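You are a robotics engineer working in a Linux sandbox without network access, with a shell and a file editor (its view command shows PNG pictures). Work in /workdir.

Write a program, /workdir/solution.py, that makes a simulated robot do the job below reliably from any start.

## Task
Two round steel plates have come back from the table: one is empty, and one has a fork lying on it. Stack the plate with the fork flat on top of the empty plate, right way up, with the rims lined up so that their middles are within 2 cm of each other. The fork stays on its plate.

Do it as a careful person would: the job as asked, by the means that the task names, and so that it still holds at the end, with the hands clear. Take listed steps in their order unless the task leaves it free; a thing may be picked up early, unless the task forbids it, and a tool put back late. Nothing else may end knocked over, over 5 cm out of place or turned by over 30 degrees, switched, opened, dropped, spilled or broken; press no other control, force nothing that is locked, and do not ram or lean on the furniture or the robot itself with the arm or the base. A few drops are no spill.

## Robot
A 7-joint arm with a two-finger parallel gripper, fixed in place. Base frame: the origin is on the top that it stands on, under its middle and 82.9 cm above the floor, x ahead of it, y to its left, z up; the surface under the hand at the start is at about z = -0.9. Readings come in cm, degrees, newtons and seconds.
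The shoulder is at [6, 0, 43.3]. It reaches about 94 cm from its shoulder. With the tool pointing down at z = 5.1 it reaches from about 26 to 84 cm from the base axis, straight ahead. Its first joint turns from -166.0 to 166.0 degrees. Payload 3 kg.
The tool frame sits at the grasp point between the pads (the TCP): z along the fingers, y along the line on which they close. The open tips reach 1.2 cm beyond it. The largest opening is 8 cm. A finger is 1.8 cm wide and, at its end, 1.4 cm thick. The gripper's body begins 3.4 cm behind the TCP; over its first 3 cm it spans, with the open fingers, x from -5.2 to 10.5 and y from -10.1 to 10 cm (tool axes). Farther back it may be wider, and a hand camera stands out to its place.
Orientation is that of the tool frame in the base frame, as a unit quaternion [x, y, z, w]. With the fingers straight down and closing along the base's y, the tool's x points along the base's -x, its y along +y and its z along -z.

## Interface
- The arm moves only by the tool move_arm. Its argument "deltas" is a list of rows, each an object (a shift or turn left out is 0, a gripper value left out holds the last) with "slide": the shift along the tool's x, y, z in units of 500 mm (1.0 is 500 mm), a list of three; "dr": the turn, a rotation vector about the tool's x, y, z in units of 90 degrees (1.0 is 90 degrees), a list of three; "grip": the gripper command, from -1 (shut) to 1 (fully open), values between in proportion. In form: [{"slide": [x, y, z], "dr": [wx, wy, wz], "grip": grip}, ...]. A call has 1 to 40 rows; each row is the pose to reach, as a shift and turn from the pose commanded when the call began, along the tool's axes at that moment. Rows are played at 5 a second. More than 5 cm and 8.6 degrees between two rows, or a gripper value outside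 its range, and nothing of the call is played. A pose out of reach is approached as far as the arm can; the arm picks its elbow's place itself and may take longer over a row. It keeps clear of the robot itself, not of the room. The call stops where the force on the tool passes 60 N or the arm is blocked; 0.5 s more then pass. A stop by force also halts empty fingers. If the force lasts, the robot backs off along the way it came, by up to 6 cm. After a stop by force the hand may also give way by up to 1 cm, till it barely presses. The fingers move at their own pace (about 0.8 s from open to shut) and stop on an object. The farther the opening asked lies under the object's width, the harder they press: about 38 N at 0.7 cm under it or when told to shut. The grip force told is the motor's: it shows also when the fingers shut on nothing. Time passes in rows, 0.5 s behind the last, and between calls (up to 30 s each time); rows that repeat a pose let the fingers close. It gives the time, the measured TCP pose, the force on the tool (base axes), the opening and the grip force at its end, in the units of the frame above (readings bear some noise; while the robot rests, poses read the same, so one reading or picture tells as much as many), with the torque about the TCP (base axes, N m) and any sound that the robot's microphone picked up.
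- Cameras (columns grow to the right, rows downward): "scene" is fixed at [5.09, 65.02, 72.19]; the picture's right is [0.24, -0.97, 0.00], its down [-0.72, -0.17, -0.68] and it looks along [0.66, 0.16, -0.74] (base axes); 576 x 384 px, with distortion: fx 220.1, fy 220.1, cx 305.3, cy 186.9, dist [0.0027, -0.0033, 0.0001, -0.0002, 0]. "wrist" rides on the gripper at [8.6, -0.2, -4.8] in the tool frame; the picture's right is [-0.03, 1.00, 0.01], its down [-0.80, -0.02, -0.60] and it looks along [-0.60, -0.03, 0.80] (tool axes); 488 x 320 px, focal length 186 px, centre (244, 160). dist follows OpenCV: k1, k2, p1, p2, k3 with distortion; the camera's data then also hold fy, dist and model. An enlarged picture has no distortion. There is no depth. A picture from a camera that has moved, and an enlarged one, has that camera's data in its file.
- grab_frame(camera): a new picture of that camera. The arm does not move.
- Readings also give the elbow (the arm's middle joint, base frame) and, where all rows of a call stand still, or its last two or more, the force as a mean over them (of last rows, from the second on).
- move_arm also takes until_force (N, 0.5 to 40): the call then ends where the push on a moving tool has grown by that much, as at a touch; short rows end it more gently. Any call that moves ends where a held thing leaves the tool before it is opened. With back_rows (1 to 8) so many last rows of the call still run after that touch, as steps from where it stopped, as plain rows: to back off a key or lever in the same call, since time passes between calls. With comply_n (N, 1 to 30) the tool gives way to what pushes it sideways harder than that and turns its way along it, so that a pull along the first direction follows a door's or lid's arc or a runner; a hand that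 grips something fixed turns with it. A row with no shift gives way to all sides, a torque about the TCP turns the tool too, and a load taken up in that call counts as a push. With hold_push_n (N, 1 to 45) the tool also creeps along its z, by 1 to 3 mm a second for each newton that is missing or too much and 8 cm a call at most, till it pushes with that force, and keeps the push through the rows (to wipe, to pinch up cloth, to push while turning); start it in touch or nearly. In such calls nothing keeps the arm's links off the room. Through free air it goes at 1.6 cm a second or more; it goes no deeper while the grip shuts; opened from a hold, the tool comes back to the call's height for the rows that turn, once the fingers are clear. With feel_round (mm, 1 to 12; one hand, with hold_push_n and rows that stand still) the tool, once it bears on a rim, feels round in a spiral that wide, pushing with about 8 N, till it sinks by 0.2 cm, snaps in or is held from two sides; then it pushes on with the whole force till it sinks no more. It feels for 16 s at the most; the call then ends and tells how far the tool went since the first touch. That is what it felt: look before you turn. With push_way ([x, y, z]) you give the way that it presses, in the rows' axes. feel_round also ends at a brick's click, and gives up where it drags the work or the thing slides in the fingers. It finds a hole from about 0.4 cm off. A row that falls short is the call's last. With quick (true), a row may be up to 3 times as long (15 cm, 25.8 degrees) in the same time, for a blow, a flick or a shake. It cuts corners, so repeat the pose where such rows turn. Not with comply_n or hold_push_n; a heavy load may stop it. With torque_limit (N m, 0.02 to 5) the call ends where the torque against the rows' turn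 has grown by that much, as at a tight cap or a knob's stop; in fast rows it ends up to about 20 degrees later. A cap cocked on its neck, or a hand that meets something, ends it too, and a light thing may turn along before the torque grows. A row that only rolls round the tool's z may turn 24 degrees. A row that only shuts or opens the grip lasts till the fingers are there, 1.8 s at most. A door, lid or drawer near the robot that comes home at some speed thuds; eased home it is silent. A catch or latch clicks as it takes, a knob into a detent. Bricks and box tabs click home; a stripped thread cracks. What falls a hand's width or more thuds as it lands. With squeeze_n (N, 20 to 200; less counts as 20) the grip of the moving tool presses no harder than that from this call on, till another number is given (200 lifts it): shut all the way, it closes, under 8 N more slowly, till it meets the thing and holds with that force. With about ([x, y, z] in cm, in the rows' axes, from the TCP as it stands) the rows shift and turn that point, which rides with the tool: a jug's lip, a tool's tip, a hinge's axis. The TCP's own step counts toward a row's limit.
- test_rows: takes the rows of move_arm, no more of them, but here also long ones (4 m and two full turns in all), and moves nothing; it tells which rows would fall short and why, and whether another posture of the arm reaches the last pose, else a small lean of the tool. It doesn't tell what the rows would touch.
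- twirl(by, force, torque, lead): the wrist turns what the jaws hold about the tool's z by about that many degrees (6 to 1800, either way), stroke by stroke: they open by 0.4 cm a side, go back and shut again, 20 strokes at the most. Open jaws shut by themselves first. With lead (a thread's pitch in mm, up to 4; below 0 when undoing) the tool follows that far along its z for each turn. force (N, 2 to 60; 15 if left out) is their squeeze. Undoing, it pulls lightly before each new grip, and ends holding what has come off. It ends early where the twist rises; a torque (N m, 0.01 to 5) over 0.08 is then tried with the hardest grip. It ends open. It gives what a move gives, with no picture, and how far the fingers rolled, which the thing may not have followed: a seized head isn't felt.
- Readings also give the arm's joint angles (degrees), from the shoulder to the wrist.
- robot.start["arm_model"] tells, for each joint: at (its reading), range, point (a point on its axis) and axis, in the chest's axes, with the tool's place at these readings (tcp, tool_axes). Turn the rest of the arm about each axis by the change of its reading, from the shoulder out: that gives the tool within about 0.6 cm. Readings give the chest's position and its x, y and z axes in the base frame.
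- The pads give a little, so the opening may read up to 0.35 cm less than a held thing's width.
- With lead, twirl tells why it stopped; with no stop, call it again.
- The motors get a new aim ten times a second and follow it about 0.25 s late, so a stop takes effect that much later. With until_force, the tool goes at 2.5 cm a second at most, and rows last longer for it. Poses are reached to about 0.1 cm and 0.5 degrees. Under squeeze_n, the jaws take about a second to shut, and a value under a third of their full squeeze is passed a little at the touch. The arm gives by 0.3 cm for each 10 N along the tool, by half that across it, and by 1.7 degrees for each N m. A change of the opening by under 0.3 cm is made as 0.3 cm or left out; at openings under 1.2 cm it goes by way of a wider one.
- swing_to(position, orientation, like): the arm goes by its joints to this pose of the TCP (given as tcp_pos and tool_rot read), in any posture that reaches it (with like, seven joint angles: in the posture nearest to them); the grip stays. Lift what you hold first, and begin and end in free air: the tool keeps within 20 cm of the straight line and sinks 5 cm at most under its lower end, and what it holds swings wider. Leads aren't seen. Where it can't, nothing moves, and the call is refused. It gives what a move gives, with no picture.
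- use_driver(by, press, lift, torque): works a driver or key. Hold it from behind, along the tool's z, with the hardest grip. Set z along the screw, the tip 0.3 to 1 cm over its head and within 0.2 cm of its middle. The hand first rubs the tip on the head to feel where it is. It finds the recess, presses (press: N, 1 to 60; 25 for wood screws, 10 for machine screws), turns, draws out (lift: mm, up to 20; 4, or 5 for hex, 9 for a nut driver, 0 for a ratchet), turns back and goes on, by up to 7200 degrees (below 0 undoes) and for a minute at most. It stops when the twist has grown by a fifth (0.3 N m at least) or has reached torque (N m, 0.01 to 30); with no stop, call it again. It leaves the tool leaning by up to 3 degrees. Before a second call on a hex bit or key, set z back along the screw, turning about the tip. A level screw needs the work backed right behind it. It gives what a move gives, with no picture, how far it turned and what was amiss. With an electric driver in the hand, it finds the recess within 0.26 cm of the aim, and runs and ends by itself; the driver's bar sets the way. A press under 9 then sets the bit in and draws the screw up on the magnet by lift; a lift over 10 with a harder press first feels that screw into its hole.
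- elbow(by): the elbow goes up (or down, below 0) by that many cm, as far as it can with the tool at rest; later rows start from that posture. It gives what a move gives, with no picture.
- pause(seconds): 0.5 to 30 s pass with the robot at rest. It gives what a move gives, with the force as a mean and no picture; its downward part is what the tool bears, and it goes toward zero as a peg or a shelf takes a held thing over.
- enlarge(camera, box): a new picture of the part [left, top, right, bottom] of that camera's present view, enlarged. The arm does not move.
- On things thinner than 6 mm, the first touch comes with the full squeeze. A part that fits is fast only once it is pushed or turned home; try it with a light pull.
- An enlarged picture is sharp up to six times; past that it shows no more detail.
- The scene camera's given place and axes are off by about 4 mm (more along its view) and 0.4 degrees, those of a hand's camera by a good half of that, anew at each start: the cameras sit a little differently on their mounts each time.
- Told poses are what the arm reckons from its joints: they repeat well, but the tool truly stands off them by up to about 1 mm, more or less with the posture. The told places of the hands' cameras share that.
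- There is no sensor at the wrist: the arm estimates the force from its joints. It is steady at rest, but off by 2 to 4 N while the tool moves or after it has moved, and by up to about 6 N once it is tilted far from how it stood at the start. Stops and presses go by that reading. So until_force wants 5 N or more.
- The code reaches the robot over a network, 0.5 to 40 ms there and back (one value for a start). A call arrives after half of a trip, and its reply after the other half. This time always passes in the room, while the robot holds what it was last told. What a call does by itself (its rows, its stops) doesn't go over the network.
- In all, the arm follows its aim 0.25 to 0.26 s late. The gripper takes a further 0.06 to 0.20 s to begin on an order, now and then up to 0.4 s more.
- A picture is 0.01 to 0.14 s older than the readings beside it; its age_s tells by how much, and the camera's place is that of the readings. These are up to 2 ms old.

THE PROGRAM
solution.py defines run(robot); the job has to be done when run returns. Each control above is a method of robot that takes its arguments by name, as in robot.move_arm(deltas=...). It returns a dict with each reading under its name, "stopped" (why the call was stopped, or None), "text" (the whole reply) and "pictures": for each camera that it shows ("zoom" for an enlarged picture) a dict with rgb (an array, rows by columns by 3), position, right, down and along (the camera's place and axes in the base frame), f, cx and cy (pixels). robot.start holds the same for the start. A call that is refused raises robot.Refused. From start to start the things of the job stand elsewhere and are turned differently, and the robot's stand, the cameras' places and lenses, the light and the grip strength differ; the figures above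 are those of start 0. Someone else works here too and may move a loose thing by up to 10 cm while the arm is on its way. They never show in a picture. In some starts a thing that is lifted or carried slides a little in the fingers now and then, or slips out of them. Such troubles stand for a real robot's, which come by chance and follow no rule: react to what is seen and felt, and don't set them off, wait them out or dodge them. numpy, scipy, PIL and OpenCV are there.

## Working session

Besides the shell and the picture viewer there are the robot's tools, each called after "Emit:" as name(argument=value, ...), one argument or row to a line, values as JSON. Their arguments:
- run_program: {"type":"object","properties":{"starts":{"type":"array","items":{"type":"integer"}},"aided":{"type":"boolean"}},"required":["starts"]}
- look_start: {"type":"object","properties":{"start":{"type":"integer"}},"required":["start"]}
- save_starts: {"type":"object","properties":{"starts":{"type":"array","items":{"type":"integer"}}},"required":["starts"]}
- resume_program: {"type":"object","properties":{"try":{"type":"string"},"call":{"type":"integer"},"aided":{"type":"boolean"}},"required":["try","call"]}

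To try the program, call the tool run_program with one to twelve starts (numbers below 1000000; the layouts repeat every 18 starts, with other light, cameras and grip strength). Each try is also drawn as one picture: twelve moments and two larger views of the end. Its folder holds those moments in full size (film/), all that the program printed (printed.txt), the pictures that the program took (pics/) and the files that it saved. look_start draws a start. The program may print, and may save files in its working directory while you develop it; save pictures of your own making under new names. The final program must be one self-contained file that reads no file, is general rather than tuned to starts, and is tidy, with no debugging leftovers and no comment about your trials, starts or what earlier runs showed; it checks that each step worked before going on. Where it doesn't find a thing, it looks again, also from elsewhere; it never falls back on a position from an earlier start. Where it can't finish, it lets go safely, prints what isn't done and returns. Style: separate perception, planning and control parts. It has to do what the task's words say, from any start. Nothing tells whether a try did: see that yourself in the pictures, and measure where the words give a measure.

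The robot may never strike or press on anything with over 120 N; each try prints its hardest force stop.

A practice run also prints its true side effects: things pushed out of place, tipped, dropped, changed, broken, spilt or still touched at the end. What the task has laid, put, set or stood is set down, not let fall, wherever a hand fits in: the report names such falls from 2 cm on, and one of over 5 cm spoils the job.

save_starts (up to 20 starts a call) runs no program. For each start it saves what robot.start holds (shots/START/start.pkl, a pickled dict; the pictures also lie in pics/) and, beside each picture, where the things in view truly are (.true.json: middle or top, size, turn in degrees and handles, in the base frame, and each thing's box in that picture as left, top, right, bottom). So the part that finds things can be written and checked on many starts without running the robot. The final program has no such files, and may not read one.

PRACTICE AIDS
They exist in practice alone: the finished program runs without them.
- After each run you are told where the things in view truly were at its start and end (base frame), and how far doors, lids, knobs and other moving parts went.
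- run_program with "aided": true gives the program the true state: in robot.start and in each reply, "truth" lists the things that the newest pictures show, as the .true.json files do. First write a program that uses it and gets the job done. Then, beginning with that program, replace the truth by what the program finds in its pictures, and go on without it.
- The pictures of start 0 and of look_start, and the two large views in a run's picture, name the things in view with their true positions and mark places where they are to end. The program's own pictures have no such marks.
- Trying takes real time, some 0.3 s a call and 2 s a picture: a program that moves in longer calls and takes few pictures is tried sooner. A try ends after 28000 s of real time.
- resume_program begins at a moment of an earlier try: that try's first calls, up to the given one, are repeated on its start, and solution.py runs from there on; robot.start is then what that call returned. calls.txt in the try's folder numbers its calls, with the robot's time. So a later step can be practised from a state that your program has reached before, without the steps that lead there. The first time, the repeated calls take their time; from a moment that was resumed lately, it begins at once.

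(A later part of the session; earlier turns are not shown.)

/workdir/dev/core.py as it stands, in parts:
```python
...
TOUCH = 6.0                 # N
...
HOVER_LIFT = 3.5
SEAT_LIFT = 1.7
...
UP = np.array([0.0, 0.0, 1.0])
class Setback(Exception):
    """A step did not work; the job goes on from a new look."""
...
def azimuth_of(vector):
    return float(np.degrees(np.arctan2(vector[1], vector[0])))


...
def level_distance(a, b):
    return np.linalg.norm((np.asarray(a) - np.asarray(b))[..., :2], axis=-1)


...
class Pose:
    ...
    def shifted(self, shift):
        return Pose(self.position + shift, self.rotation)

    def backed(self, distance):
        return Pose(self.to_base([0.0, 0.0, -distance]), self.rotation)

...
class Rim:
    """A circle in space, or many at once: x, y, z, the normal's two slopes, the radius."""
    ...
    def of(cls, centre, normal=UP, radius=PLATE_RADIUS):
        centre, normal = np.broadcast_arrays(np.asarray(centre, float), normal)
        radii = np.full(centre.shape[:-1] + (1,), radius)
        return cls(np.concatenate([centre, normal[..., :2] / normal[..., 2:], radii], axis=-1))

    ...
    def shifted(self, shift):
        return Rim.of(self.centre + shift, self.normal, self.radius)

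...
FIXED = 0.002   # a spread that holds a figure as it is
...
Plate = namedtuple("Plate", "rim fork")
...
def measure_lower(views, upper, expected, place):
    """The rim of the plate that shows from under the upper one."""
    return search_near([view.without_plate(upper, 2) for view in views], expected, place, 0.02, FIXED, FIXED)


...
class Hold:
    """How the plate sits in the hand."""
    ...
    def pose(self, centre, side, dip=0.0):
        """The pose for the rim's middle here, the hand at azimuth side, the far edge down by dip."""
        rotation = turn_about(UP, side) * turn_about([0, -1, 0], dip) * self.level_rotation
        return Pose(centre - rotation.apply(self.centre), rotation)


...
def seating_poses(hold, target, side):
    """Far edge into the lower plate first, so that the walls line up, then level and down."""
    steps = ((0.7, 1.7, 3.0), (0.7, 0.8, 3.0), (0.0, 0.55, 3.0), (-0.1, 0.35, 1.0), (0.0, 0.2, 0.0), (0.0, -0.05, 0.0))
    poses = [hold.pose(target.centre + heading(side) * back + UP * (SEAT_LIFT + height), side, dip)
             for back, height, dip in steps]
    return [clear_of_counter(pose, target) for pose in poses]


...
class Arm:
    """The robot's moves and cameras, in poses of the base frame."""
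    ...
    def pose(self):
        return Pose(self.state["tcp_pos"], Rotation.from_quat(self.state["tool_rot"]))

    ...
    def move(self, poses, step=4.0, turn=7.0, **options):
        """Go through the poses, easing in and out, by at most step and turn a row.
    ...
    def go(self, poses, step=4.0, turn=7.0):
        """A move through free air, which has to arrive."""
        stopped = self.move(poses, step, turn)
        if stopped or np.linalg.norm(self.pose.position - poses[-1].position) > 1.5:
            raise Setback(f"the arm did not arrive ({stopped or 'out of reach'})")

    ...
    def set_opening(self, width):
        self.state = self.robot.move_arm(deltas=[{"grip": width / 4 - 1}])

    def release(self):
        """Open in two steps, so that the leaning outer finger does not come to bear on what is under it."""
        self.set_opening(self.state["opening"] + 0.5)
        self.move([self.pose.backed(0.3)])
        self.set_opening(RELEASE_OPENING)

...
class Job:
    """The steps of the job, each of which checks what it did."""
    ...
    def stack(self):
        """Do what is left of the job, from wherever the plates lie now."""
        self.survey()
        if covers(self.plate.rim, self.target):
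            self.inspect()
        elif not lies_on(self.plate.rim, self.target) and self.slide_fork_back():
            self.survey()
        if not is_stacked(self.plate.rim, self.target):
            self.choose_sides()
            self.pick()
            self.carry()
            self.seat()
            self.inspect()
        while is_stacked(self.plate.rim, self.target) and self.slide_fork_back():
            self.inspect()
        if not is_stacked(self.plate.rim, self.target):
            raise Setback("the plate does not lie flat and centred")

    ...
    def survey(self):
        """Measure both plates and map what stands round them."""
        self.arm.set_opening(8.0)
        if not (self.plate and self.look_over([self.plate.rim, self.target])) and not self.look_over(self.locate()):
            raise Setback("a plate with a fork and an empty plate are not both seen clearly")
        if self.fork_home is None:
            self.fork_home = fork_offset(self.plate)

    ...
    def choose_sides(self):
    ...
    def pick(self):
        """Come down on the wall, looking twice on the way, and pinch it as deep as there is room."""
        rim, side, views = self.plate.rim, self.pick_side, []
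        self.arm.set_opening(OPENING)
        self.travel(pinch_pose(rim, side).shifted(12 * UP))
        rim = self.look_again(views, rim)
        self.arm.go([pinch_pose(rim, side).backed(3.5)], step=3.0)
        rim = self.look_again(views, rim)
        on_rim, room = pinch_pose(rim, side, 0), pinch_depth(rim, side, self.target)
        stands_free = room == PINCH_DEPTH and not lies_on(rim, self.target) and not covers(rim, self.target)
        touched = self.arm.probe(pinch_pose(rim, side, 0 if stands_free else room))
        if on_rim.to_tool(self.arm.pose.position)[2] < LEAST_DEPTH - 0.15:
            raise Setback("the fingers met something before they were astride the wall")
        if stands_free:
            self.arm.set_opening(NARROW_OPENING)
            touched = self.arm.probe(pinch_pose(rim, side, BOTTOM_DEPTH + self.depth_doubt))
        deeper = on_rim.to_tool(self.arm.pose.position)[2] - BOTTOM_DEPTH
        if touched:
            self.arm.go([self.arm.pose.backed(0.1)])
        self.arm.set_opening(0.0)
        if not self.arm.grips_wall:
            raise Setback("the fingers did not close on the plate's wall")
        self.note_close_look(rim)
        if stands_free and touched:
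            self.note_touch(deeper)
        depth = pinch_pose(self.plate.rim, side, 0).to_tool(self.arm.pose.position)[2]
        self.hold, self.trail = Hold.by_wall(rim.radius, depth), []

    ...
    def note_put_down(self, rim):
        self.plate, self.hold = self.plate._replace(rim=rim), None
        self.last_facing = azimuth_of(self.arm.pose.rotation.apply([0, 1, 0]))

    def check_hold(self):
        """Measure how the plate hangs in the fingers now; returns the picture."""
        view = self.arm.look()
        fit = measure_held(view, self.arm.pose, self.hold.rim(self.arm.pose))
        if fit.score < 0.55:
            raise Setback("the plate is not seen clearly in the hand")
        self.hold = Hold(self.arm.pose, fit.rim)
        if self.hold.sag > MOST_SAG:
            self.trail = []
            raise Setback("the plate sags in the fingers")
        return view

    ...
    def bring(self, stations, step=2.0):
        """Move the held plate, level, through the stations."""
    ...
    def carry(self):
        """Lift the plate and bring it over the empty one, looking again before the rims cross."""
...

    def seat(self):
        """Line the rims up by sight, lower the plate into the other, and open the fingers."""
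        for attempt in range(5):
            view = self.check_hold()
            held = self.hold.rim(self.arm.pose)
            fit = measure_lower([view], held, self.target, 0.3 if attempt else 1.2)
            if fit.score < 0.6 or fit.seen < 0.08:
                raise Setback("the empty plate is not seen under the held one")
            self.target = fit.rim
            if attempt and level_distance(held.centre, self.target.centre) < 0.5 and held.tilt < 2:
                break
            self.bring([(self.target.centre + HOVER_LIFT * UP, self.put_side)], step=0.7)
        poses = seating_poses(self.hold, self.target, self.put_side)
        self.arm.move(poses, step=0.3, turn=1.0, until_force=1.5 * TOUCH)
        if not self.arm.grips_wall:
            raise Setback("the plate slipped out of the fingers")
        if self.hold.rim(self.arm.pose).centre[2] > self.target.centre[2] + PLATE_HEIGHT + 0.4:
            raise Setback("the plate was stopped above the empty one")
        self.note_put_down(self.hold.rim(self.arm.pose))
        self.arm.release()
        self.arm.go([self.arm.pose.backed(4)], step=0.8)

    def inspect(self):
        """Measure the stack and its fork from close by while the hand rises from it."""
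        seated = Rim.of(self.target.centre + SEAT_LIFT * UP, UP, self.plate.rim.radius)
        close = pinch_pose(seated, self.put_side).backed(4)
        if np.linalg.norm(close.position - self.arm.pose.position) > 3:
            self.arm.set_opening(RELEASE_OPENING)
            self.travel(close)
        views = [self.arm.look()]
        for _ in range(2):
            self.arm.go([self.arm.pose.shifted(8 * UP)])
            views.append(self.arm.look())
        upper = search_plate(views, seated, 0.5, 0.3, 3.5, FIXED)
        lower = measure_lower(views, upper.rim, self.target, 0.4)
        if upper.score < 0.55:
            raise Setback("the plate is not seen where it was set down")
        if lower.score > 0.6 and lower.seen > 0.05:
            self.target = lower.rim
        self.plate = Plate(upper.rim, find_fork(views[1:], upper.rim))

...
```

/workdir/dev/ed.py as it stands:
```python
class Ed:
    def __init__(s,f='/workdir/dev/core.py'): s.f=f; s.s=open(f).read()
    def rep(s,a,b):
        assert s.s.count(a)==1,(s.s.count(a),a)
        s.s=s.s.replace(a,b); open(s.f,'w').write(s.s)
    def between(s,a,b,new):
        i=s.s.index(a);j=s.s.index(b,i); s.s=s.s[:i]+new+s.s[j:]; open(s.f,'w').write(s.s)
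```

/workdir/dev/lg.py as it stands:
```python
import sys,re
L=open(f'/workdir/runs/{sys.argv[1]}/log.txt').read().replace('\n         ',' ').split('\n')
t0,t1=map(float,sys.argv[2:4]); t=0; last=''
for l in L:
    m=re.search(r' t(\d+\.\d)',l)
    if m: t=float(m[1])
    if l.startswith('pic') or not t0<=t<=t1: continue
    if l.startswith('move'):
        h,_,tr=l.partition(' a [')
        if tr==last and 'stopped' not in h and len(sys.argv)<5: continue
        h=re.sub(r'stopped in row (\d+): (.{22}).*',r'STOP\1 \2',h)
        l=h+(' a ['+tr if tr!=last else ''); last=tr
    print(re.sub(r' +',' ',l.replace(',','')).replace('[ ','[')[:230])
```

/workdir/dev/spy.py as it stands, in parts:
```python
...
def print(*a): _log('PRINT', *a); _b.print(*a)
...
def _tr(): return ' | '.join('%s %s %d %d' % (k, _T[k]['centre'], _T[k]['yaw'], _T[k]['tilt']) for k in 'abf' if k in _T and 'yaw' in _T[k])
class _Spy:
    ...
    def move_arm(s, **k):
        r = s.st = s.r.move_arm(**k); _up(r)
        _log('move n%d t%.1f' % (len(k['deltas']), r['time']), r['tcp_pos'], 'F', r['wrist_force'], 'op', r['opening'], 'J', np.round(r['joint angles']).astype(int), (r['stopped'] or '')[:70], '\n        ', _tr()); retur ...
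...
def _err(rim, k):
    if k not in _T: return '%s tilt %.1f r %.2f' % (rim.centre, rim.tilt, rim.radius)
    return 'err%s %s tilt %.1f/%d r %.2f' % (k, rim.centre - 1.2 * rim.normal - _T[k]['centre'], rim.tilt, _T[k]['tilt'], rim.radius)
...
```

```bash
cd /workdir && F='s/ J \[[^]]*\]//; s/ | b .*//'; python3 dev/lg.py 017_start42 28 44 all | sed "$F" | cut -c1-150; grep -c "stopped in row" runs/01[5-7]*/log.txt | tr '\n' ' '; grep -h note_touch runs/017*/log.txt | cut -c19-100
```

```text
move n11 t29.2 [23.19 33.98 13.88] F [-0.7 -0.7 1.0] op 2.16 a [29.3 23.4 0.7] -139 0
## look_again 0.1s erra [-0.16 0.12 0.09] tilt 0.3/0 r 12.50
move n6 t31.1 [22.42 35.0 4.87] F [-0.3 0.0 0.6] op 2.16 
## look_again 0.3s erra [-0.2 0.11 0.12] tilt 0.4/0 r 12.48
PRINT FOOL look_again late [4. -2. 0.]
move n23 t34.6 [24.62 33.54 3.65] F [-1.6 -1.5 0.5] op 2.16 STOP13 the force on the tool a [29.4 23.3 0.7] -139 0
move n13 t35.8 [24.58 33.52 3.6] F [-0.6 -1.2 1.6] op 2.16 STOP3 the force on the tool a [29.5 23.2 0.7] -140 0
PRINT Setback: the fingers met something before they were astride the wall.
move n6 t37.5 [23.96 34.65 7.29] F [-0.6 -0.6 0.2] op 2.16 
move n8 t39.6 [23.85 34.82 30.06] F [-1.2 1.0 -0.4] op 2.16 
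move n1 t41.1 [23.86 34.82 30.03] F [-1.2 1.0 -0.3] op 7.96 
runs/015_start108/log.txt:2 runs/015_start110/log.txt:2 runs/015_start118/log.txt:2 runs/015_start123/log.txt:3 runs/016_start1/log.txt:4 runs/016_start121/log.txt:6 runs/016_start2/log.txt:6 runs/017_start36/log.txt:2 runs/017_start39/log.txt:2 runs/017_start40/log.txt:3 runs/017_start41/log.txt:2 runs/017_start42/log.txt:4 runs/017_start43/log.txt:2  deeper -0.54 grip 62 erra [ 0.15 -0.49  0.19] tilt 0.2/0 r 12.70
 deeper -0.47 grip 26 erra [0.1  0.27 0.19] tilt 0.3/0 r 12.61
 deeper -0.13 grip 39 erra [0.5  0.49 0.01] tilt 0.3/0 r 12.58
 deeper -0.18 grip 45 erra [0.3  0.08 0.13] tilt 0.4/0 r 12.57
 deeper 0.04 grip 48 erra [1.23 0.73 0.05] tilt 0.3/0 r 12.52
 deeper -0.24 grip 59 erra [-0.76 -0.98  0.12] tilt 0.4/0 r 12.50
```

```bash
cd /workdir && cat > dev/blind.py <<'EOF'

_ap = agreed_places
_B = {'n': 0}
def agreed_places(views):
    _B['n'] += 1
    a, s = _ap(views)
    return (a[:1], s) if _B['n'] < 8 else (a, s)
_so = Arm.set_opening
def _weak(self, width):
    self.state = self.robot.move_arm(deltas=[{"grip": width / 4 - 1}], squeeze_n=20)
Arm.set_opening = _weak
EOF
cat dev/core.py dev/spy.py dev/blind.py > solution.py
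```

```text
(no output)
```

Emit:
run_program(
  starts=[118,32],
  aided=true,
)

```text
start 118: the program ran to its end; ended at 521 s after 363 calls; force stops 0; side effects: none; picture: runs/018_start118/film.png
truly, at the start (base frame, cm): steel plate middle [33.1, 35.0, 1.1], turned -132.0 degrees; steel plate middle [75.2, 49.9, 1.1], turned -44.0 degrees; rice tin lid middle [55.4, -2.9, 9.4], turned -175.0 degrees; rice tin middle [55.4, -2.9, 4.9], turned -175.0 degrees; lump of jaggery middle [44.0, -8.9, 1.6], turned -173.0 degrees; lump of jaggery middle [40.7, -6.9, 1.6], turned -162.0 degrees; red gas valve middle [54.9, -29.0, 19.7], turned to 0.0 degrees (shut 90.0, open 0.0); jaggery bowl middle [41.4, -9.5, 1.7], turned 172.0 degrees; lump of jaggery middle [42.1, -12.1, 1.5], turned -175.0 degrees; lump of jaggery middle [38.8, -10.1, 1.8], turned -175.0 degrees; tea pan middle [49.9, 11.8, 4.8], turned -132.0 degrees; steel tumbler middle [28.3, -1.1, 4.5], turned -132.0 degrees; rice cooker plug middle [78.7, -12.0, 20.9], turned -132.0 degrees; steel tumbler middle [32.4, 10.6, 4.5], turned -113.0 degrees; rice cooker lid middle [76.5, 8.1, 17.6], turned -132.0 degrees; small tea tin lid middle [68.0, -15.2, 4.9], turned -146.0 degrees
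truly, at the end (base frame, cm): steel plate middle [74.8, 51.8, 2.5], turned -117.0 degrees; steel plate middle [75.1, 51.6, 1.1], turned -38.0 degrees; fork middle [75.3, 51.7, 2.7], turned -117.0 degrees; small steel bowl middle [58.0, 33.0, 1.9], turned -130.0 degrees; blender speed dial middle [88.1, 35.3, 8.4], turned to 0.0 degrees (shut 0.0, open 120.0); sponge middle [67.9, 82.9, 1.5]; blender jug middle [93.3, 27.3, 25.2], turned -132.0 degrees; kitchen spray bottle middle [97.6, 51.9, 11.1], turned -171.0 degrees; top left drawer unit drawer middle [55.5, 41.6, -13.0], slid to 0.0 (shut 0.0, open 47.5)
truly, parts that move: red gas valve turns from 90 (shut) to 0 (open) degrees: 0 at the start, 0 to 0 on the way, 0 at the end; rice cooker heat dial turns from 210 (shut) to 0 (open) degrees: 210 at the start, 210 to 210 on the way, 210 at the end; blender speed dial turns from 0 (shut) to 120 (open) degrees: 0 at the start, 0 to 0 on the way, 0 at the end; top left drawer unit drawer slides from 0 (shut) to 475 (open) mm: 0 at the start, 0 to 0 on the way, 0 at the end; second left drawer unit drawer slides from 0 (shut) to 475 (open) mm: 0 at the start, 0 to 0 on the way, 0 at the end; top sink unit drawer slides from 0 (shut) to 475 (open) mm: 0 at the start, 0 to 0 on the way, 0 at the end
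Setback: the plate sags in the fingers.
Setback: the plate does not lie flat and centred.
Setback: the plate sags in the fingers.
Setback: the plate sags in the fingers.
Setback: the plate slipped out of the fingers.
Setback: the plate slipped out of the fingers.
Setback: the plate slipped out of the fingers.
Setback: the plate slipped out of the fingers.
Not done: the plate with the fork is not stacked flat on the empty plate.
TRUE [-0.3  0.2  1.4] tilt 5 fork [ 0.5 -0.1  0.2]

start 32: the program ran to its end; ended at 103 s after 69 calls; force stops 0; side effects: none; picture: runs/018_start32/film.png
truly, at the start (base frame, cm): steel plate middle [52.8, 5.3, 0.8], turned -174.0 degrees; steel plate middle [92.5, -6.8, 0.8], turned -4.0 degrees; fork middle [52.8, 5.3, 1.1], turned -174.0 degrees; tea strainer middle [51.4, -10.9, 1.9], turned -174.0 degrees; steel tumbler middle [33.7, -15.2, 4.2], turned -174.0 degrees; small steel bowl middle [69.1, -5.5, 1.6], turned -145.0 degrees; tea pan middle [51.0, -24.0, 4.5], turned 169.0 degrees
truly, at the end (base frame, cm): steel plate middle [92.5, -6.8, 2.5], turned -110.0 degrees; steel plate middle [92.5, -6.8, 0.8], turned -4.0 degrees; fork middle [92.7, -6.9, 2.7], turned -111.0 degrees; blender speed dial middle [93.6, -31.6, 8.0], turned to 0.0 degrees (shut 0.0, open 120.0); small steel bowl middle [69.1, -5.5, 1.6], turned -145.0 degrees; blender jug middle [92.0, -41.0, 24.8], turned -174.0 degrees; rice cooker heat dial middle [65.6, -32.9, 4.8], turned to 210.0 degrees (shut 210.0, open 0.0); blender lid middle [94.5, -40.8, 35.8], turned -174.0 degrees; rice cooker lid middle [66.7, -43.9, 17.3], turned -174.0 degrees; blender middle [94.5, -40.8, 7.1], turned -174.0 degrees; tea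 pan middle [51.0, -24.0, 4.5], turned 169.0 degrees; kitchen spray bottle middle [113.2, -26.0, 10.8], turned -173.0 degrees; rice cooker middle [66.7, -43.9, 7.2], turned -174.0 degrees; kitchen spray bottle trigger middle [116.3, -25.7, 17.6], turned to -0.0 degrees (shut 0.0, open 20.0); top left drawer unit drawer middle [73.8, -5.0, -13.3], slid to 0.0 (shut 0.0, open 47.5); tea strainer middle [51.4, -10.9, 1.9], turned -174.0 degrees
truly, parts that move: rice cooker heat dial turns from 210 (shut) to 0 (open) degrees: 210 at the start, 210 to 210 on the way, 210 at the end; red gas valve turns from 90 (shut) to 0 (open) degrees: 0 at the start, 0 to 0 on the way, 0 at the end; blender speed dial turns from 0 (shut) to 120 (open) degrees: 0 at the start, 0 to 0 on the way, 0 at the end; top left drawer unit drawer slides from 0 (shut) to 475 (open) mm: 0 at the start, 0 to 0 on the way, 0 at the end; second left drawer unit drawer slides from 0 (shut) to 475 (open) mm: 0 at the start, 0 to 0 on the way, 0 at the end; kitchen spray bottle trigger turns from 0 (shut) to 20 (open) degrees: -0 at the start, -0 to -0 on the way, -0 at the end
The plates are stacked: middles 0.0 cm apart, tilt 0.4 degrees.
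TRUE [0.  0.  1.7] tilt 0 fork [ 0.2 -0.1  0.2]
```

```bash
cd /workdir && F='s/ J \[[^]]*\]//; s/ F \[[^]]*\]//; s/ | f .*//; s/ the force on the tool//'; python3 dev/lg.py 018_start118 66 190 | sed "$F" | grep -v 'plan_\|measure_lower\|elbow\|^test\|measure_plates\|look_again\|measure_held'| cut -c1-130 | sed 's/## check_hold [0-9.]*s//'; grep -m3 "grip" runs/018_start32/log.txt | cut -c1-80
```

```text
move n8 t67.4 [21.23 37.46 1.75] op 1.4 STOP7 a [33.1 35.0 1.1] -132 0 | b [75.2 49.9 1.1] -44 0
move n5 t68.4 [21.27 37.57 1.74] op 1.4 STOP2 
move n5 t69.5 [21.24 37.57 1.74] op 1.4 STOP3 
move n1 t72.5 [21.23 37.58 1.88] op 0.28 a [33.1 35.6 1.1] -129 0 | b [75.2 49.9 1.1] -44 0
## note_touch 0.0s deeper 0.33 grip 17 erra [-0.12 -0.67 0.11] tilt 0.2/0 r 12.53
move n5 t74.1 [21.12 37.54 3.68] op 0.34 a [33.0 35.7 2.3] -129 3 | b [75.2 49.9 1.1] -44 0
 sag 3.1
move n3 t75.6 [21.09 37.58 3.79] op 0.34 a [33.0 35.7 3.1] -128 0 | b [75.2 49.9 1.1] -44 0
 sag 3.5
move n14 t79.7 [35.35 54.0 6.1] op 0.47 a [47.2 51.9 2.7] -129 9 | b [75.2 49.9 1.1] -44 0
 sag 13.5
move n5 t81.6 [35.18 54.05 6.61] op 0.62 a [47.1 52.1 3.0] -128 11 | b [75.2 49.9 1.1] -44 0
PRINT Setback: the plate sags in the fingers.
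move n18 t85.8 [35.25 54.06 2.67] op 0.34 STOP16 a [47.5 52.0 1.1] -129 0 | b [75.2 49.9 1.1] -44 0
move n5 t87.1 [35.25 54.06 2.68] op 0.34 STOP4 a [47.5 52.0 1.2] -129 0 | b [75.2 49.9 1.1] -44 0
move n1 t88.0 [35.28 54.06 2.69] op 0.9 a [47.5 52.0 1.1] -129 0 | b [75.2 49.9 1.1] -44 0
move n1 t133.9 [35.67 54.73 1.77] op 0.28 a [47.3 52.0 1.1] -129 0 | b [75.2 49.9 1.1] -44 0
move n9 t136.2 [35.66 54.85 6.01] op 0.34 a [47.3 52.1 4.8] -129 3 | b [75.2 49.9 1.1] -44 0
 sag 2.5
move n3 t137.8 [35.68 54.75 6.09] op 0.34 a [47.4 52.1 5.5] -129 0 | b [75.2 49.9 1.1] -44 0
 sag 2.7
move n3 t140.1 [36.61 55.26 6.07] op 0.4 a [48.3 52.6 5.1] -129 1 | b [75.2 49.9 1.1] -44 0
 sag 4.5
move n17 t144.6 [63.54 52.74 6.04] op 0.43 a [75.2 49.9 5.2] -130 1 | b [75.2 49.9 1.1] -44 0
 sag 5.3
move n4 t146.4 [63.51 52.74 5.18] op 0.43 a [75.2 49.8 4.6] -130 1 | b [75.2 49.9 1.1] -44 0
 sag 5.3
move n15 t150.8 [63.67 52.85 3.88] op 0.43 STOP15 a [75.3 50.0 3.3] -130 0 | b [75.2 49.9 1.1] -44 0
move n1 t151.7 [63.55 52.9 3.82] op 0.87 a [75.3 50.1 2.7] -129 4 | b [75.3 49.9 1.1] -44 0
PRINT Setback: the plate does not lie flat and centred.
## note_touch 0.0s deeper -0.49 grip 21 erra [-0.22 -0.48  0.17] tilt 0.2/0 r 12
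```

```bash
cd /workdir/dev && cat > e23.py <<'EOF'
from ed import *
e=Ed()
e.between('''    def seat(self):''','''    def inspect(self):''','''    def line_up(self):
        """Centre the held plate, level, over the rim that shows from under it."""
        for attempt in range(5):
            view = self.check_hold()
            held = self.hold.rim(self.arm.pose)
            fit = measure_lower([view], held, self.target, 0.3 if attempt else 1.2)
            if fit.score < 0.6 or fit.seen < 0.08:
                raise Setback("the empty plate is not seen under the held one")
            self.target = fit.rim
            if attempt and level_distance(held.centre, self.target.centre) < 0.5 and held.tilt < 1 + attempt:
                return
            self.bring([(self.target.centre + HOVER_LIFT * UP, self.put_side)], step=0.7)
        self.trail = []
        raise Setback("the rims do not line up")

    def lower(self, poses):
        """Lower the held plate until something bears; returns how far it still is over its seat."""
        self.trail = []
        self.arm.move(poses, step=0.3, turn=1.0, until_force=1.5 * TOUCH)
        self.check_grip()
        return self.hold.rim(self.arm.pose).centre[2] - self.target.centre[2] - SEAT_LIFT

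    def seat(self):
        """Lower the plate into the other, gripping higher where the outer finger meets the lower rim first."""
        gap = self.lower(seating_poses(self.hold, self.target, self.put_side))
        if gap > 1.3:
            raise Setback("the plate was stopped above the empty one")
        if gap > 0.15:
            rim = self.hold.rim(self.arm.pose)
            self.arm.release()
            self.arm.go([self.arm.pose.backed(gap)])
            self.arm.set_opening(0.0)
            self.hold = Hold(self.arm.pose, rim)
            self.check_grip()
            self.check_hold()
            self.lower(seating_poses(self.hold, self.target, self.put_side)[-2:])
        self.note_put_down(self.hold.rim(self.arm.pose))
        self.arm.release()
        self.arm.go([self.arm.pose.backed(4)], step=0.8)

''')
e.rep('''            self.carry()
''','''            self.carry()
            self.line_up()
''')
e.rep('''        if not self.arm.grips_wall:
            raise Setback("the plate slipped out of the fingers")
        misses''','''        self.check_grip()
        misses''')
e.rep('''    def check_hold(self):''','''    def check_grip(self):
        if not self.arm.grips_wall:
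            raise Setback("the plate slipped out of the fingers")

    def check_hold(self):''')
EOF
python3 e23.py && python3 -c "import core" && cd .. && sed -n '/^_so/,$p' dev/blind.py > dev/weak.py && cat dev/core.py dev/spy.py dev/weak.py > solution.py
```

```text
(no output)
```

Emit:
run_program(
  starts=[118,123,36],
  aided=true,
)

```text
start 118: the program ran to its end; ended at 495 s after 331 calls; force stops 0; side effects: none; picture: runs/019_start118/film.png
truly, at the start (base frame, cm): steel plate middle [33.1, 35.0, 1.1], turned -132.0 degrees; steel plate middle [75.2, 49.9, 1.1], turned -44.0 degrees; rice tin lid middle [55.4, -2.9, 9.4], turned -175.0 degrees; rice tin middle [55.4, -2.9, 4.9], turned -175.0 degrees; lump of jaggery middle [44.0, -8.9, 1.6], turned -173.0 degrees; lump of jaggery middle [40.7, -6.9, 1.6], turned -162.0 degrees; red gas valve middle [54.9, -29.0, 19.7], turned to 0.0 degrees (shut 90.0, open 0.0); jaggery bowl middle [41.4, -9.5, 1.7], turned 172.0 degrees; lump of jaggery middle [42.1, -12.1, 1.5], turned -175.0 degrees; lump of jaggery middle [38.8, -10.1, 1.8], turned -175.0 degrees; tea pan middle [49.9, 11.8, 4.8], turned -132.0 degrees; steel tumbler middle [28.3, -1.1, 4.5], turned -132.0 degrees; rice cooker plug middle [78.7, -12.0, 20.9], turned -132.0 degrees; steel tumbler middle [32.4, 10.6, 4.5], turned -113.0 degrees; rice cooker lid middle [76.5, 8.1, 17.6], turned -132.0 degrees; small tea tin lid middle [68.0, -15.2, 4.9], turned -146.0 degrees
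truly, at the end (base frame, cm): steel plate middle [75.1, 50.1, 2.5], turned -125.0 degrees; steel plate middle [75.4, 49.8, 1.1], turned -46.0 degrees; fork middle [76.3, 49.7, 2.6], turned -122.0 degrees; small steel bowl middle [58.0, 33.0, 1.9], turned -130.0 degrees; blender speed dial middle [88.1, 35.3, 8.4], turned to 0.0 degrees (shut 0.0, open 120.0); blender jug middle [93.3, 27.3, 25.2], turned -132.0 degrees; kitchen spray bottle middle [97.6, 51.9, 11.1], turned -171.0 degrees; sponge middle [67.9, 82.9, 1.5]; top left drawer unit drawer middle [55.5, 41.6, -13.0], slid to 0.0 (shut 0.0, open 47.5)
truly, parts that move: red gas valve turns from 90 (shut) to 0 (open) degrees: 0 at the start, 0 to 0 on the way, 0 at the end; rice cooker heat dial turns from 210 (shut) to 0 (open) degrees: 210 at the start, 210 to 210 on the way, 210 at the end; blender speed dial turns from 0 (shut) to 120 (open) degrees: 0 at the start, 0 to 0 on the way, 0 at the end; top left drawer unit drawer slides from 0 (shut) to 475 (open) mm: 0 at the start, 0 to 0 on the way, 0 at the end; second left drawer unit drawer slides from 0 (shut) to 475 (open) mm: 0 at the start, 0 to 0 on the way, 0 at the end; top sink unit drawer slides from 0 (shut) to 475 (open) mm: 0 at the start, 0 to 0 on the way, 0 at the end
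Setback: the plate does not stay level in the fingers.
Setback: the plate sags in the fingers.
Setback: the plate sags in the fingers.
Setback: the plate sags in the fingers.
Setback: the plate sags in the fingers.
Setback: the plate slipped out of the fingers.
Setback: the plate slipped out of the fingers.
Setback: the plate slipped out of the fingers.
Not done: the plate with the fork is not stacked flat on the empty plate.
TRUE [-0.3  0.3  1.4] tilt 5 fork [ 1.2 -0.4  0.1]

start 123: the program ran to its end; ended at 71 s after 55 calls; force stops 0; side effects: none; picture: runs/019_start123/film.png
truly, at the start (base frame, cm): steel plate middle [28.4, 29.7, 1.0], turned -128.0 degrees; steel plate middle [65.8, 42.9, 1.0], turned -27.0 degrees; fork middle [28.4, 29.7, 1.3], turned -128.0 degrees
truly, at the end (base frame, cm): steel plate middle [65.9, 43.1, 2.7], turned -131.0 degrees; steel plate middle [65.9, 43.0, 1.0], turned -27.0 degrees; fork middle [65.9, 43.0, 2.9], turned -129.0 degrees; sponge middle [59.0, 77.2, 1.4]; blender speed dial middle [83.3, 33.6, 8.3], turned to 0.0 degrees (shut 0.0, open 120.0); dish cloth middle [82.9, 68.7, -0.1], its own corners [[81.1, 85.2, -0.1], [66.7, 67.7, 0.0], [84.3, 53.0, -0.1], [98.7, 70.5, -0.1]], 100% lying open; blender jug middle [89.0, 25.9, 25.0], turned -128.0 degrees; tea pan middle [50.8, 11.2, 4.7], turned -134.0 degrees; rice cooker heat dial middle [64.9, 12.5, 5.0], turned to 210.0 degrees (shut 210.0, open 0.0)
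truly, parts that move: blender speed dial turns from 0 (shut) to 120 (open) degrees: 0 at the start, 0 to 0 on the way, 0 at the end; rice cooker heat dial turns from 210 (shut) to 0 (open) degrees: 210 at the start, 210 to 210 on the way, 210 at the end; blender drive turns from 0 (shut) to 180 (open) degrees: -0 at the start, -0 to -0 on the way, -0 at the end; second left drawer unit drawer slides from 0 (shut) to 475 (open) mm: 0 at the start, 0 to 0 on the way, 0 at the end; top left drawer unit drawer slides from 0 (shut) to 475 (open) mm: 0 at the start, 0 to 0 on the way, 0 at the end; top sink unit drawer slides from 0 (shut) to 475 (open) mm: 0 at the start, 0 to 0 on the way, 0 at the end
The plates are stacked: middles 0.1 cm apart, tilt 0.4 degrees.
TRUE [0.  0.1 1.7] tilt 1 fork [ 0.  -0.1  0.2]

start 36: the program ran to its end; ended at 75 s after 55 calls; force stops 0; side effects: none; picture: runs/019_start36/film.png
truly, at the start (base frame, cm): steel plate middle [33.2, 36.9, 0.3], turned -131.0 degrees; steel plate middle [72.2, 51.2, 0.3], turned -63.0 degrees; fork middle [33.2, 36.9, 0.6], turned -131.0 degrees; tea strainer middle [43.4, 24.2, 1.5], turned -131.0 degrees; steel tumbler middle [31.3, 14.3, 3.7], turned -121.0 degrees; small steel bowl middle [55.5, 36.0, 1.1], turned -117.0 degrees
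truly, at the end (base frame, cm): steel plate middle [72.1, 51.2, 2.0], turned -131.0 degrees; steel plate middle [72.1, 51.2, 0.3], turned -63.0 degrees; fork middle [72.2, 51.2, 2.3], turned -130.0 degrees; small steel bowl middle [55.5, 36.0, 1.1], turned -117.0 degrees; sponge middle [71.0, 80.1, 0.7]; blender speed dial middle [88.2, 38.3, 7.6], turned to 0.0 degrees (shut 0.0, open 120.0); top left drawer unit drawer middle [55.5, 44.0, -13.8], slid to 0.0 (shut 0.0, open 47.5); kitchen spray bottle trigger middle [100.1, 58.3, 17.1], turned to -0.0 degrees (shut 0.0, open 20.0); dish cloth middle [89.4, 73.4, -0.8], its own corners [[88.4, 90.0, -0.8], [73.2, 73.1, -0.7], [90.1, 57.7, -0.8], [105.3, 74.5, -0.8]], 100% lying open; blender jug middle [93.6, 30.4, 24.4], turned -131.0 degrees; rice cooker heat dial middle [68.8, 18.1, 4.3], turned to 210.0 degrees (shut 210.0, open 0.0); tea pan middle [53.7, 14.7, 4.0], turned -134.0 degrees; kitchen spray bottle middle [100.0, 55.2, 10.3], turned -91.0 degrees; tea strainer middle [43.4, 24.2, 1.5], turned -131.0 degrees
truly, parts that move: rice cooker heat dial turns from 210 (shut) to 0 (open) degrees: 210 at the start, 210 to 210 on the way, 210 at the end; blender speed dial turns from 0 (shut) to 120 (open) degrees: 0 at the start, 0 to 0 on the way, 0 at the end; top left drawer unit drawer slides from 0 (shut) to 475 (open) mm: 0 at the start, 0 to 0 on the way, 0 at the end; second left drawer unit drawer slides from 0 (shut) to 475 (open) mm: 0 at the start, 0 to 0 on the way, 0 at the end; kitchen spray bottle trigger turns from 0 (shut) to 20 (open) degrees: -0 at the start, -0 to -0 on the way, -0 at the end; top sink unit drawer slides from 0 (shut) to 475 (open) mm: 0 at the start, 0 to 0 on the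 way, 0 at the end
The plates are stacked: middles 0.0 cm apart, tilt 0.3 degrees.
TRUE [0.  0.  1.7] tilt 0 fork [0.1 0.  0.3]
```

```bash
cd /workdir && F='s/ J \[[^]]*\]//; s/ F \[[^]]*\]//; s/ | f .*//; s/ the force on the tool//'; python3 dev/lg.py 019_start118 95 260 | sed "$F" | grep -v 'plan_\|measure_lower\|elbow\|^test\|measure_plates\|look_again\|measure_held'| cut -c1-130 | sed 's/## check_hold [0-9.]*s//' | head -50;  python3 dev/lg.py 019_start123 54 70 | sed "$F" | grep -v 'plan_\|measure_lower'| cut -c1-130 | sed 's/## check_hold [0-9.]*s//' | head -10
```

```text
move n13 t97.7 [21.26 38.53 2.55] op 2.11 a [33.1 34.9 1.1] -132 0 | b [75.2 49.9 1.1] -44 0
move n1 t102.0 [21.56 38.52 1.84] op 0.28 a [32.9 34.8 1.1] -133 0 | b [75.2 49.9 1.1] -44 0
move n5 t103.7 [21.43 38.49 3.64] op 0.31 a [32.8 34.7 2.4] -133 2 | b [75.2 49.9 1.1] -44 0
 sag 2.6
move n3 t105.2 [21.41 38.52 3.72] op 0.34 a [32.8 34.7 3.0] -133 0 | b [75.2 49.9 1.1] -44 0
 sag 2.8
move n14 t109.2 [35.36 54.78 6.08] op 0.56 a [46.8 51.8 2.9] -129 10 | b [75.2 49.9 1.1] -44 0
 sag 13.5
move n5 t111.2 [35.22 54.75 6.28] op 0.78 a [46.9 51.7 3.4] -129 9 | b [75.2 49.9 1.1] -44 0
PRINT Setback: the plate sags in the fingers.
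move n17 t115.2 [35.22 54.81 2.8] op 0.34 STOP15 a [47.2 51.6 1.2] -130 0 | b [75.2 49.9 1.1] -44 0
move n5 t116.3 [35.2 54.81 2.8] op 0.34 STOP3 a [47.2 51.6 1.2] -130 0 | b [75.2 49.9 1.1] -44 0
move n1 t117.5 [35.28 54.71 2.8] op 0.87 a [47.3 51.6 1.1] -130 0 | b [75.2 49.9 1.1] -44 0
move n1 t160.8 [35.45 54.24 1.79] op 0.28 a [47.2 51.7 1.1] -129 0 | b [75.2 49.9 1.1] -44 0
move n9 t163.2 [35.49 54.31 5.98] op 0.37 a [47.3 51.7 2.6] -129 9 | b [75.2 49.9 1.1] -44 0
 sag 8.8
move n5 t165.0 [35.28 54.34 6.86] op 0.5 a [47.0 51.8 3.0] -129 11 | b [75.2 49.9 1.1] -44 0
 sag 19.7
move n5 t166.9 [35.04 54.42 6.91] op 0.62 a [47.0 51.8 3.1] -129 11 | b [75.2 49.9 1.1] -44 0
PRINT Setback: the plate sags in the fingers.
move n19 t171.1 [35.03 54.41 2.85] op 0.31 STOP17 a [47.2 51.7 1.1] -129 0 | b [75.2 49.9 1.1] -44 0
move n5 t172.3 [35.03 54.4 2.86] op 0.31 STOP3 
move n1 t219.9 [35.37 54.42 1.83] op 0.28 a [47.1 51.7 1.1] -129 0 | b [75.2 49.9 1.1] -44 0
move n9 t222.3 [35.39 54.44 6.03] op 0.34 a [47.1 51.7 4.8] -129 3 | b [75.2 49.9 1.1] -44 0
 sag 2.8
move n3 t223.8 [35.41 54.48 6.15] op 0.34 a [47.1 51.7 5.5] -129 0 | b [75.2 49.9 1.1] -44 0
 sag 3.0
move n4 t225.8 [37.26 55.28 6.08] op 0.34 a [49.0 52.6 5.4] -129 0 | b [75.2 49.9 1.1] -44 0
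 sag 3.1
move n16 t230.0 [63.24 51.93 5.99] op 0.5 a [75.1 50.4 3.3] -124 9 | b [75.3 50.0 1.1] -44 0
 sag 11.5
move n5 t232.0 [63.3 51.83 5.68] op 0.68 a [75.3 50.2 2.9] -124 8 | b [75.6 49.9 1.1] -45 0
 sag 19.7
move n5 t234.1 [63.51 51.78 5.65] op 0.84 a [75.6 49.9 2.9] -125 8 | b [76.1 49.8 1.1] -45 0
PRINT Setback: the plate sags in the fingers.
move n9 t236.6 [63.55 51.77 4.52] op 0.65 STOP8 a [75.8 50.1 2.5] -124 5 | b [76.0 49.8 1.1] -45 0
move n5 t237.8 [63.5 51.8 4.56] op 0.62 STOP3 a [75.7 50.1 2.5] -124 5 | b [76.0 49.8 1.1] -46 0
move n15 t55.9 [56.75 50.61 3.71] op 0.29 a [66.0 43.0 3.0] -130 0 | b [65.9 42.9 1.0] -28 0
move n1 t57.2 [56.72 50.59 3.72] op 0.81 a [65.9 43.0 2.7] -131 2 | b [65.9 42.9 1.0] -27 0
move n1 t59.3 [56.66 50.67 3.86] op 1.67 a [65.6 43.2 2.7] -131 2 | b [65.6 43.2 1.0] -28 0
move n1 t61.7 [56.55 50.72 3.88] op 0.29 a [65.9 43.1 2.7] -130 2 | b [65.9 43.0 1.0] -27 0
## measure_held 0.3s erra [-0.22 0.37 0.14] tilt 1.6/2 r 12.49 q 0.92 depth 0.37
 sag 1.4
move n5 t63.6 [56.61 50.58 3.72] op 0.29 a [65.9 42.9 2.7] -131 0 | b [65.9 42.9 1.0] -27 0
move n1 t64.5 [56.6 50.66 3.74] op 0.81 a [65.9 43.1 2.7] -131 1 | b [65.9 43.0 1.0] -27 0
move n3 t65.6 [56.5 50.67 3.96] op 0.8 a [65.9 43.1 2.7] -131 1 | b [65.9 43.0 1.0] -27 0
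```

```bash
cd /workdir && grep -n " 24[0-9]\.[0-9] s" runs/019_start118/calls.txt; cat > dev/x2.py <<'EOF'

def _run(robot):
    job=Job(robot); arm=job.arm
    arm.camera_error=0.33; job.depth_doubt=0; job.radius_spread=FIXED; job.put_side=166.; job.fork_home=0.3
    job.target=Rim.of([75.8,49.8,2.42],UP,12.53); job.plate=Plate(job.target.shifted(1.7*UP),None)
    job.survey(); job.inspect(); print(_err(job.plate.rim,'a'))
    job.choose_sides()
    global PINCH_DEPTH
    PINCH_DEPTH=0.25
    job.pick()
    for f in (9,15,25):
        job.check_hold(); held=job.hold.rim(arm.pose)
        side=azimuth_of(arm.pose.position-held.centre)
        s=arm.move(seating_poses(job.hold,job.target,side)[-2:],step=0.3,turn=1.0,until_force=f)
        print(f,bool(s),arm.state['tcp_pos'],arm.state['wrist_force'],arm.state['opening'],_tr())
    arm.release(); arm.go([arm.pose.backed(4)],step=0.8); job.inspect(); print(_tr())
EOF
cat dev/core.py dev/spy.py dev/weak.py dev/x2.py > solution.py
```

```text
168:168 240.8 s move_arm
169:169 242.5 s move_arm
170:170 244.6 s move_arm
171:171 246.0 s move_arm
172:172 248.5 s move_arm
173:173 248.5 s grab_frame
174:174 249.8 s move_arm
175:175 249.9 s grab_frame
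```

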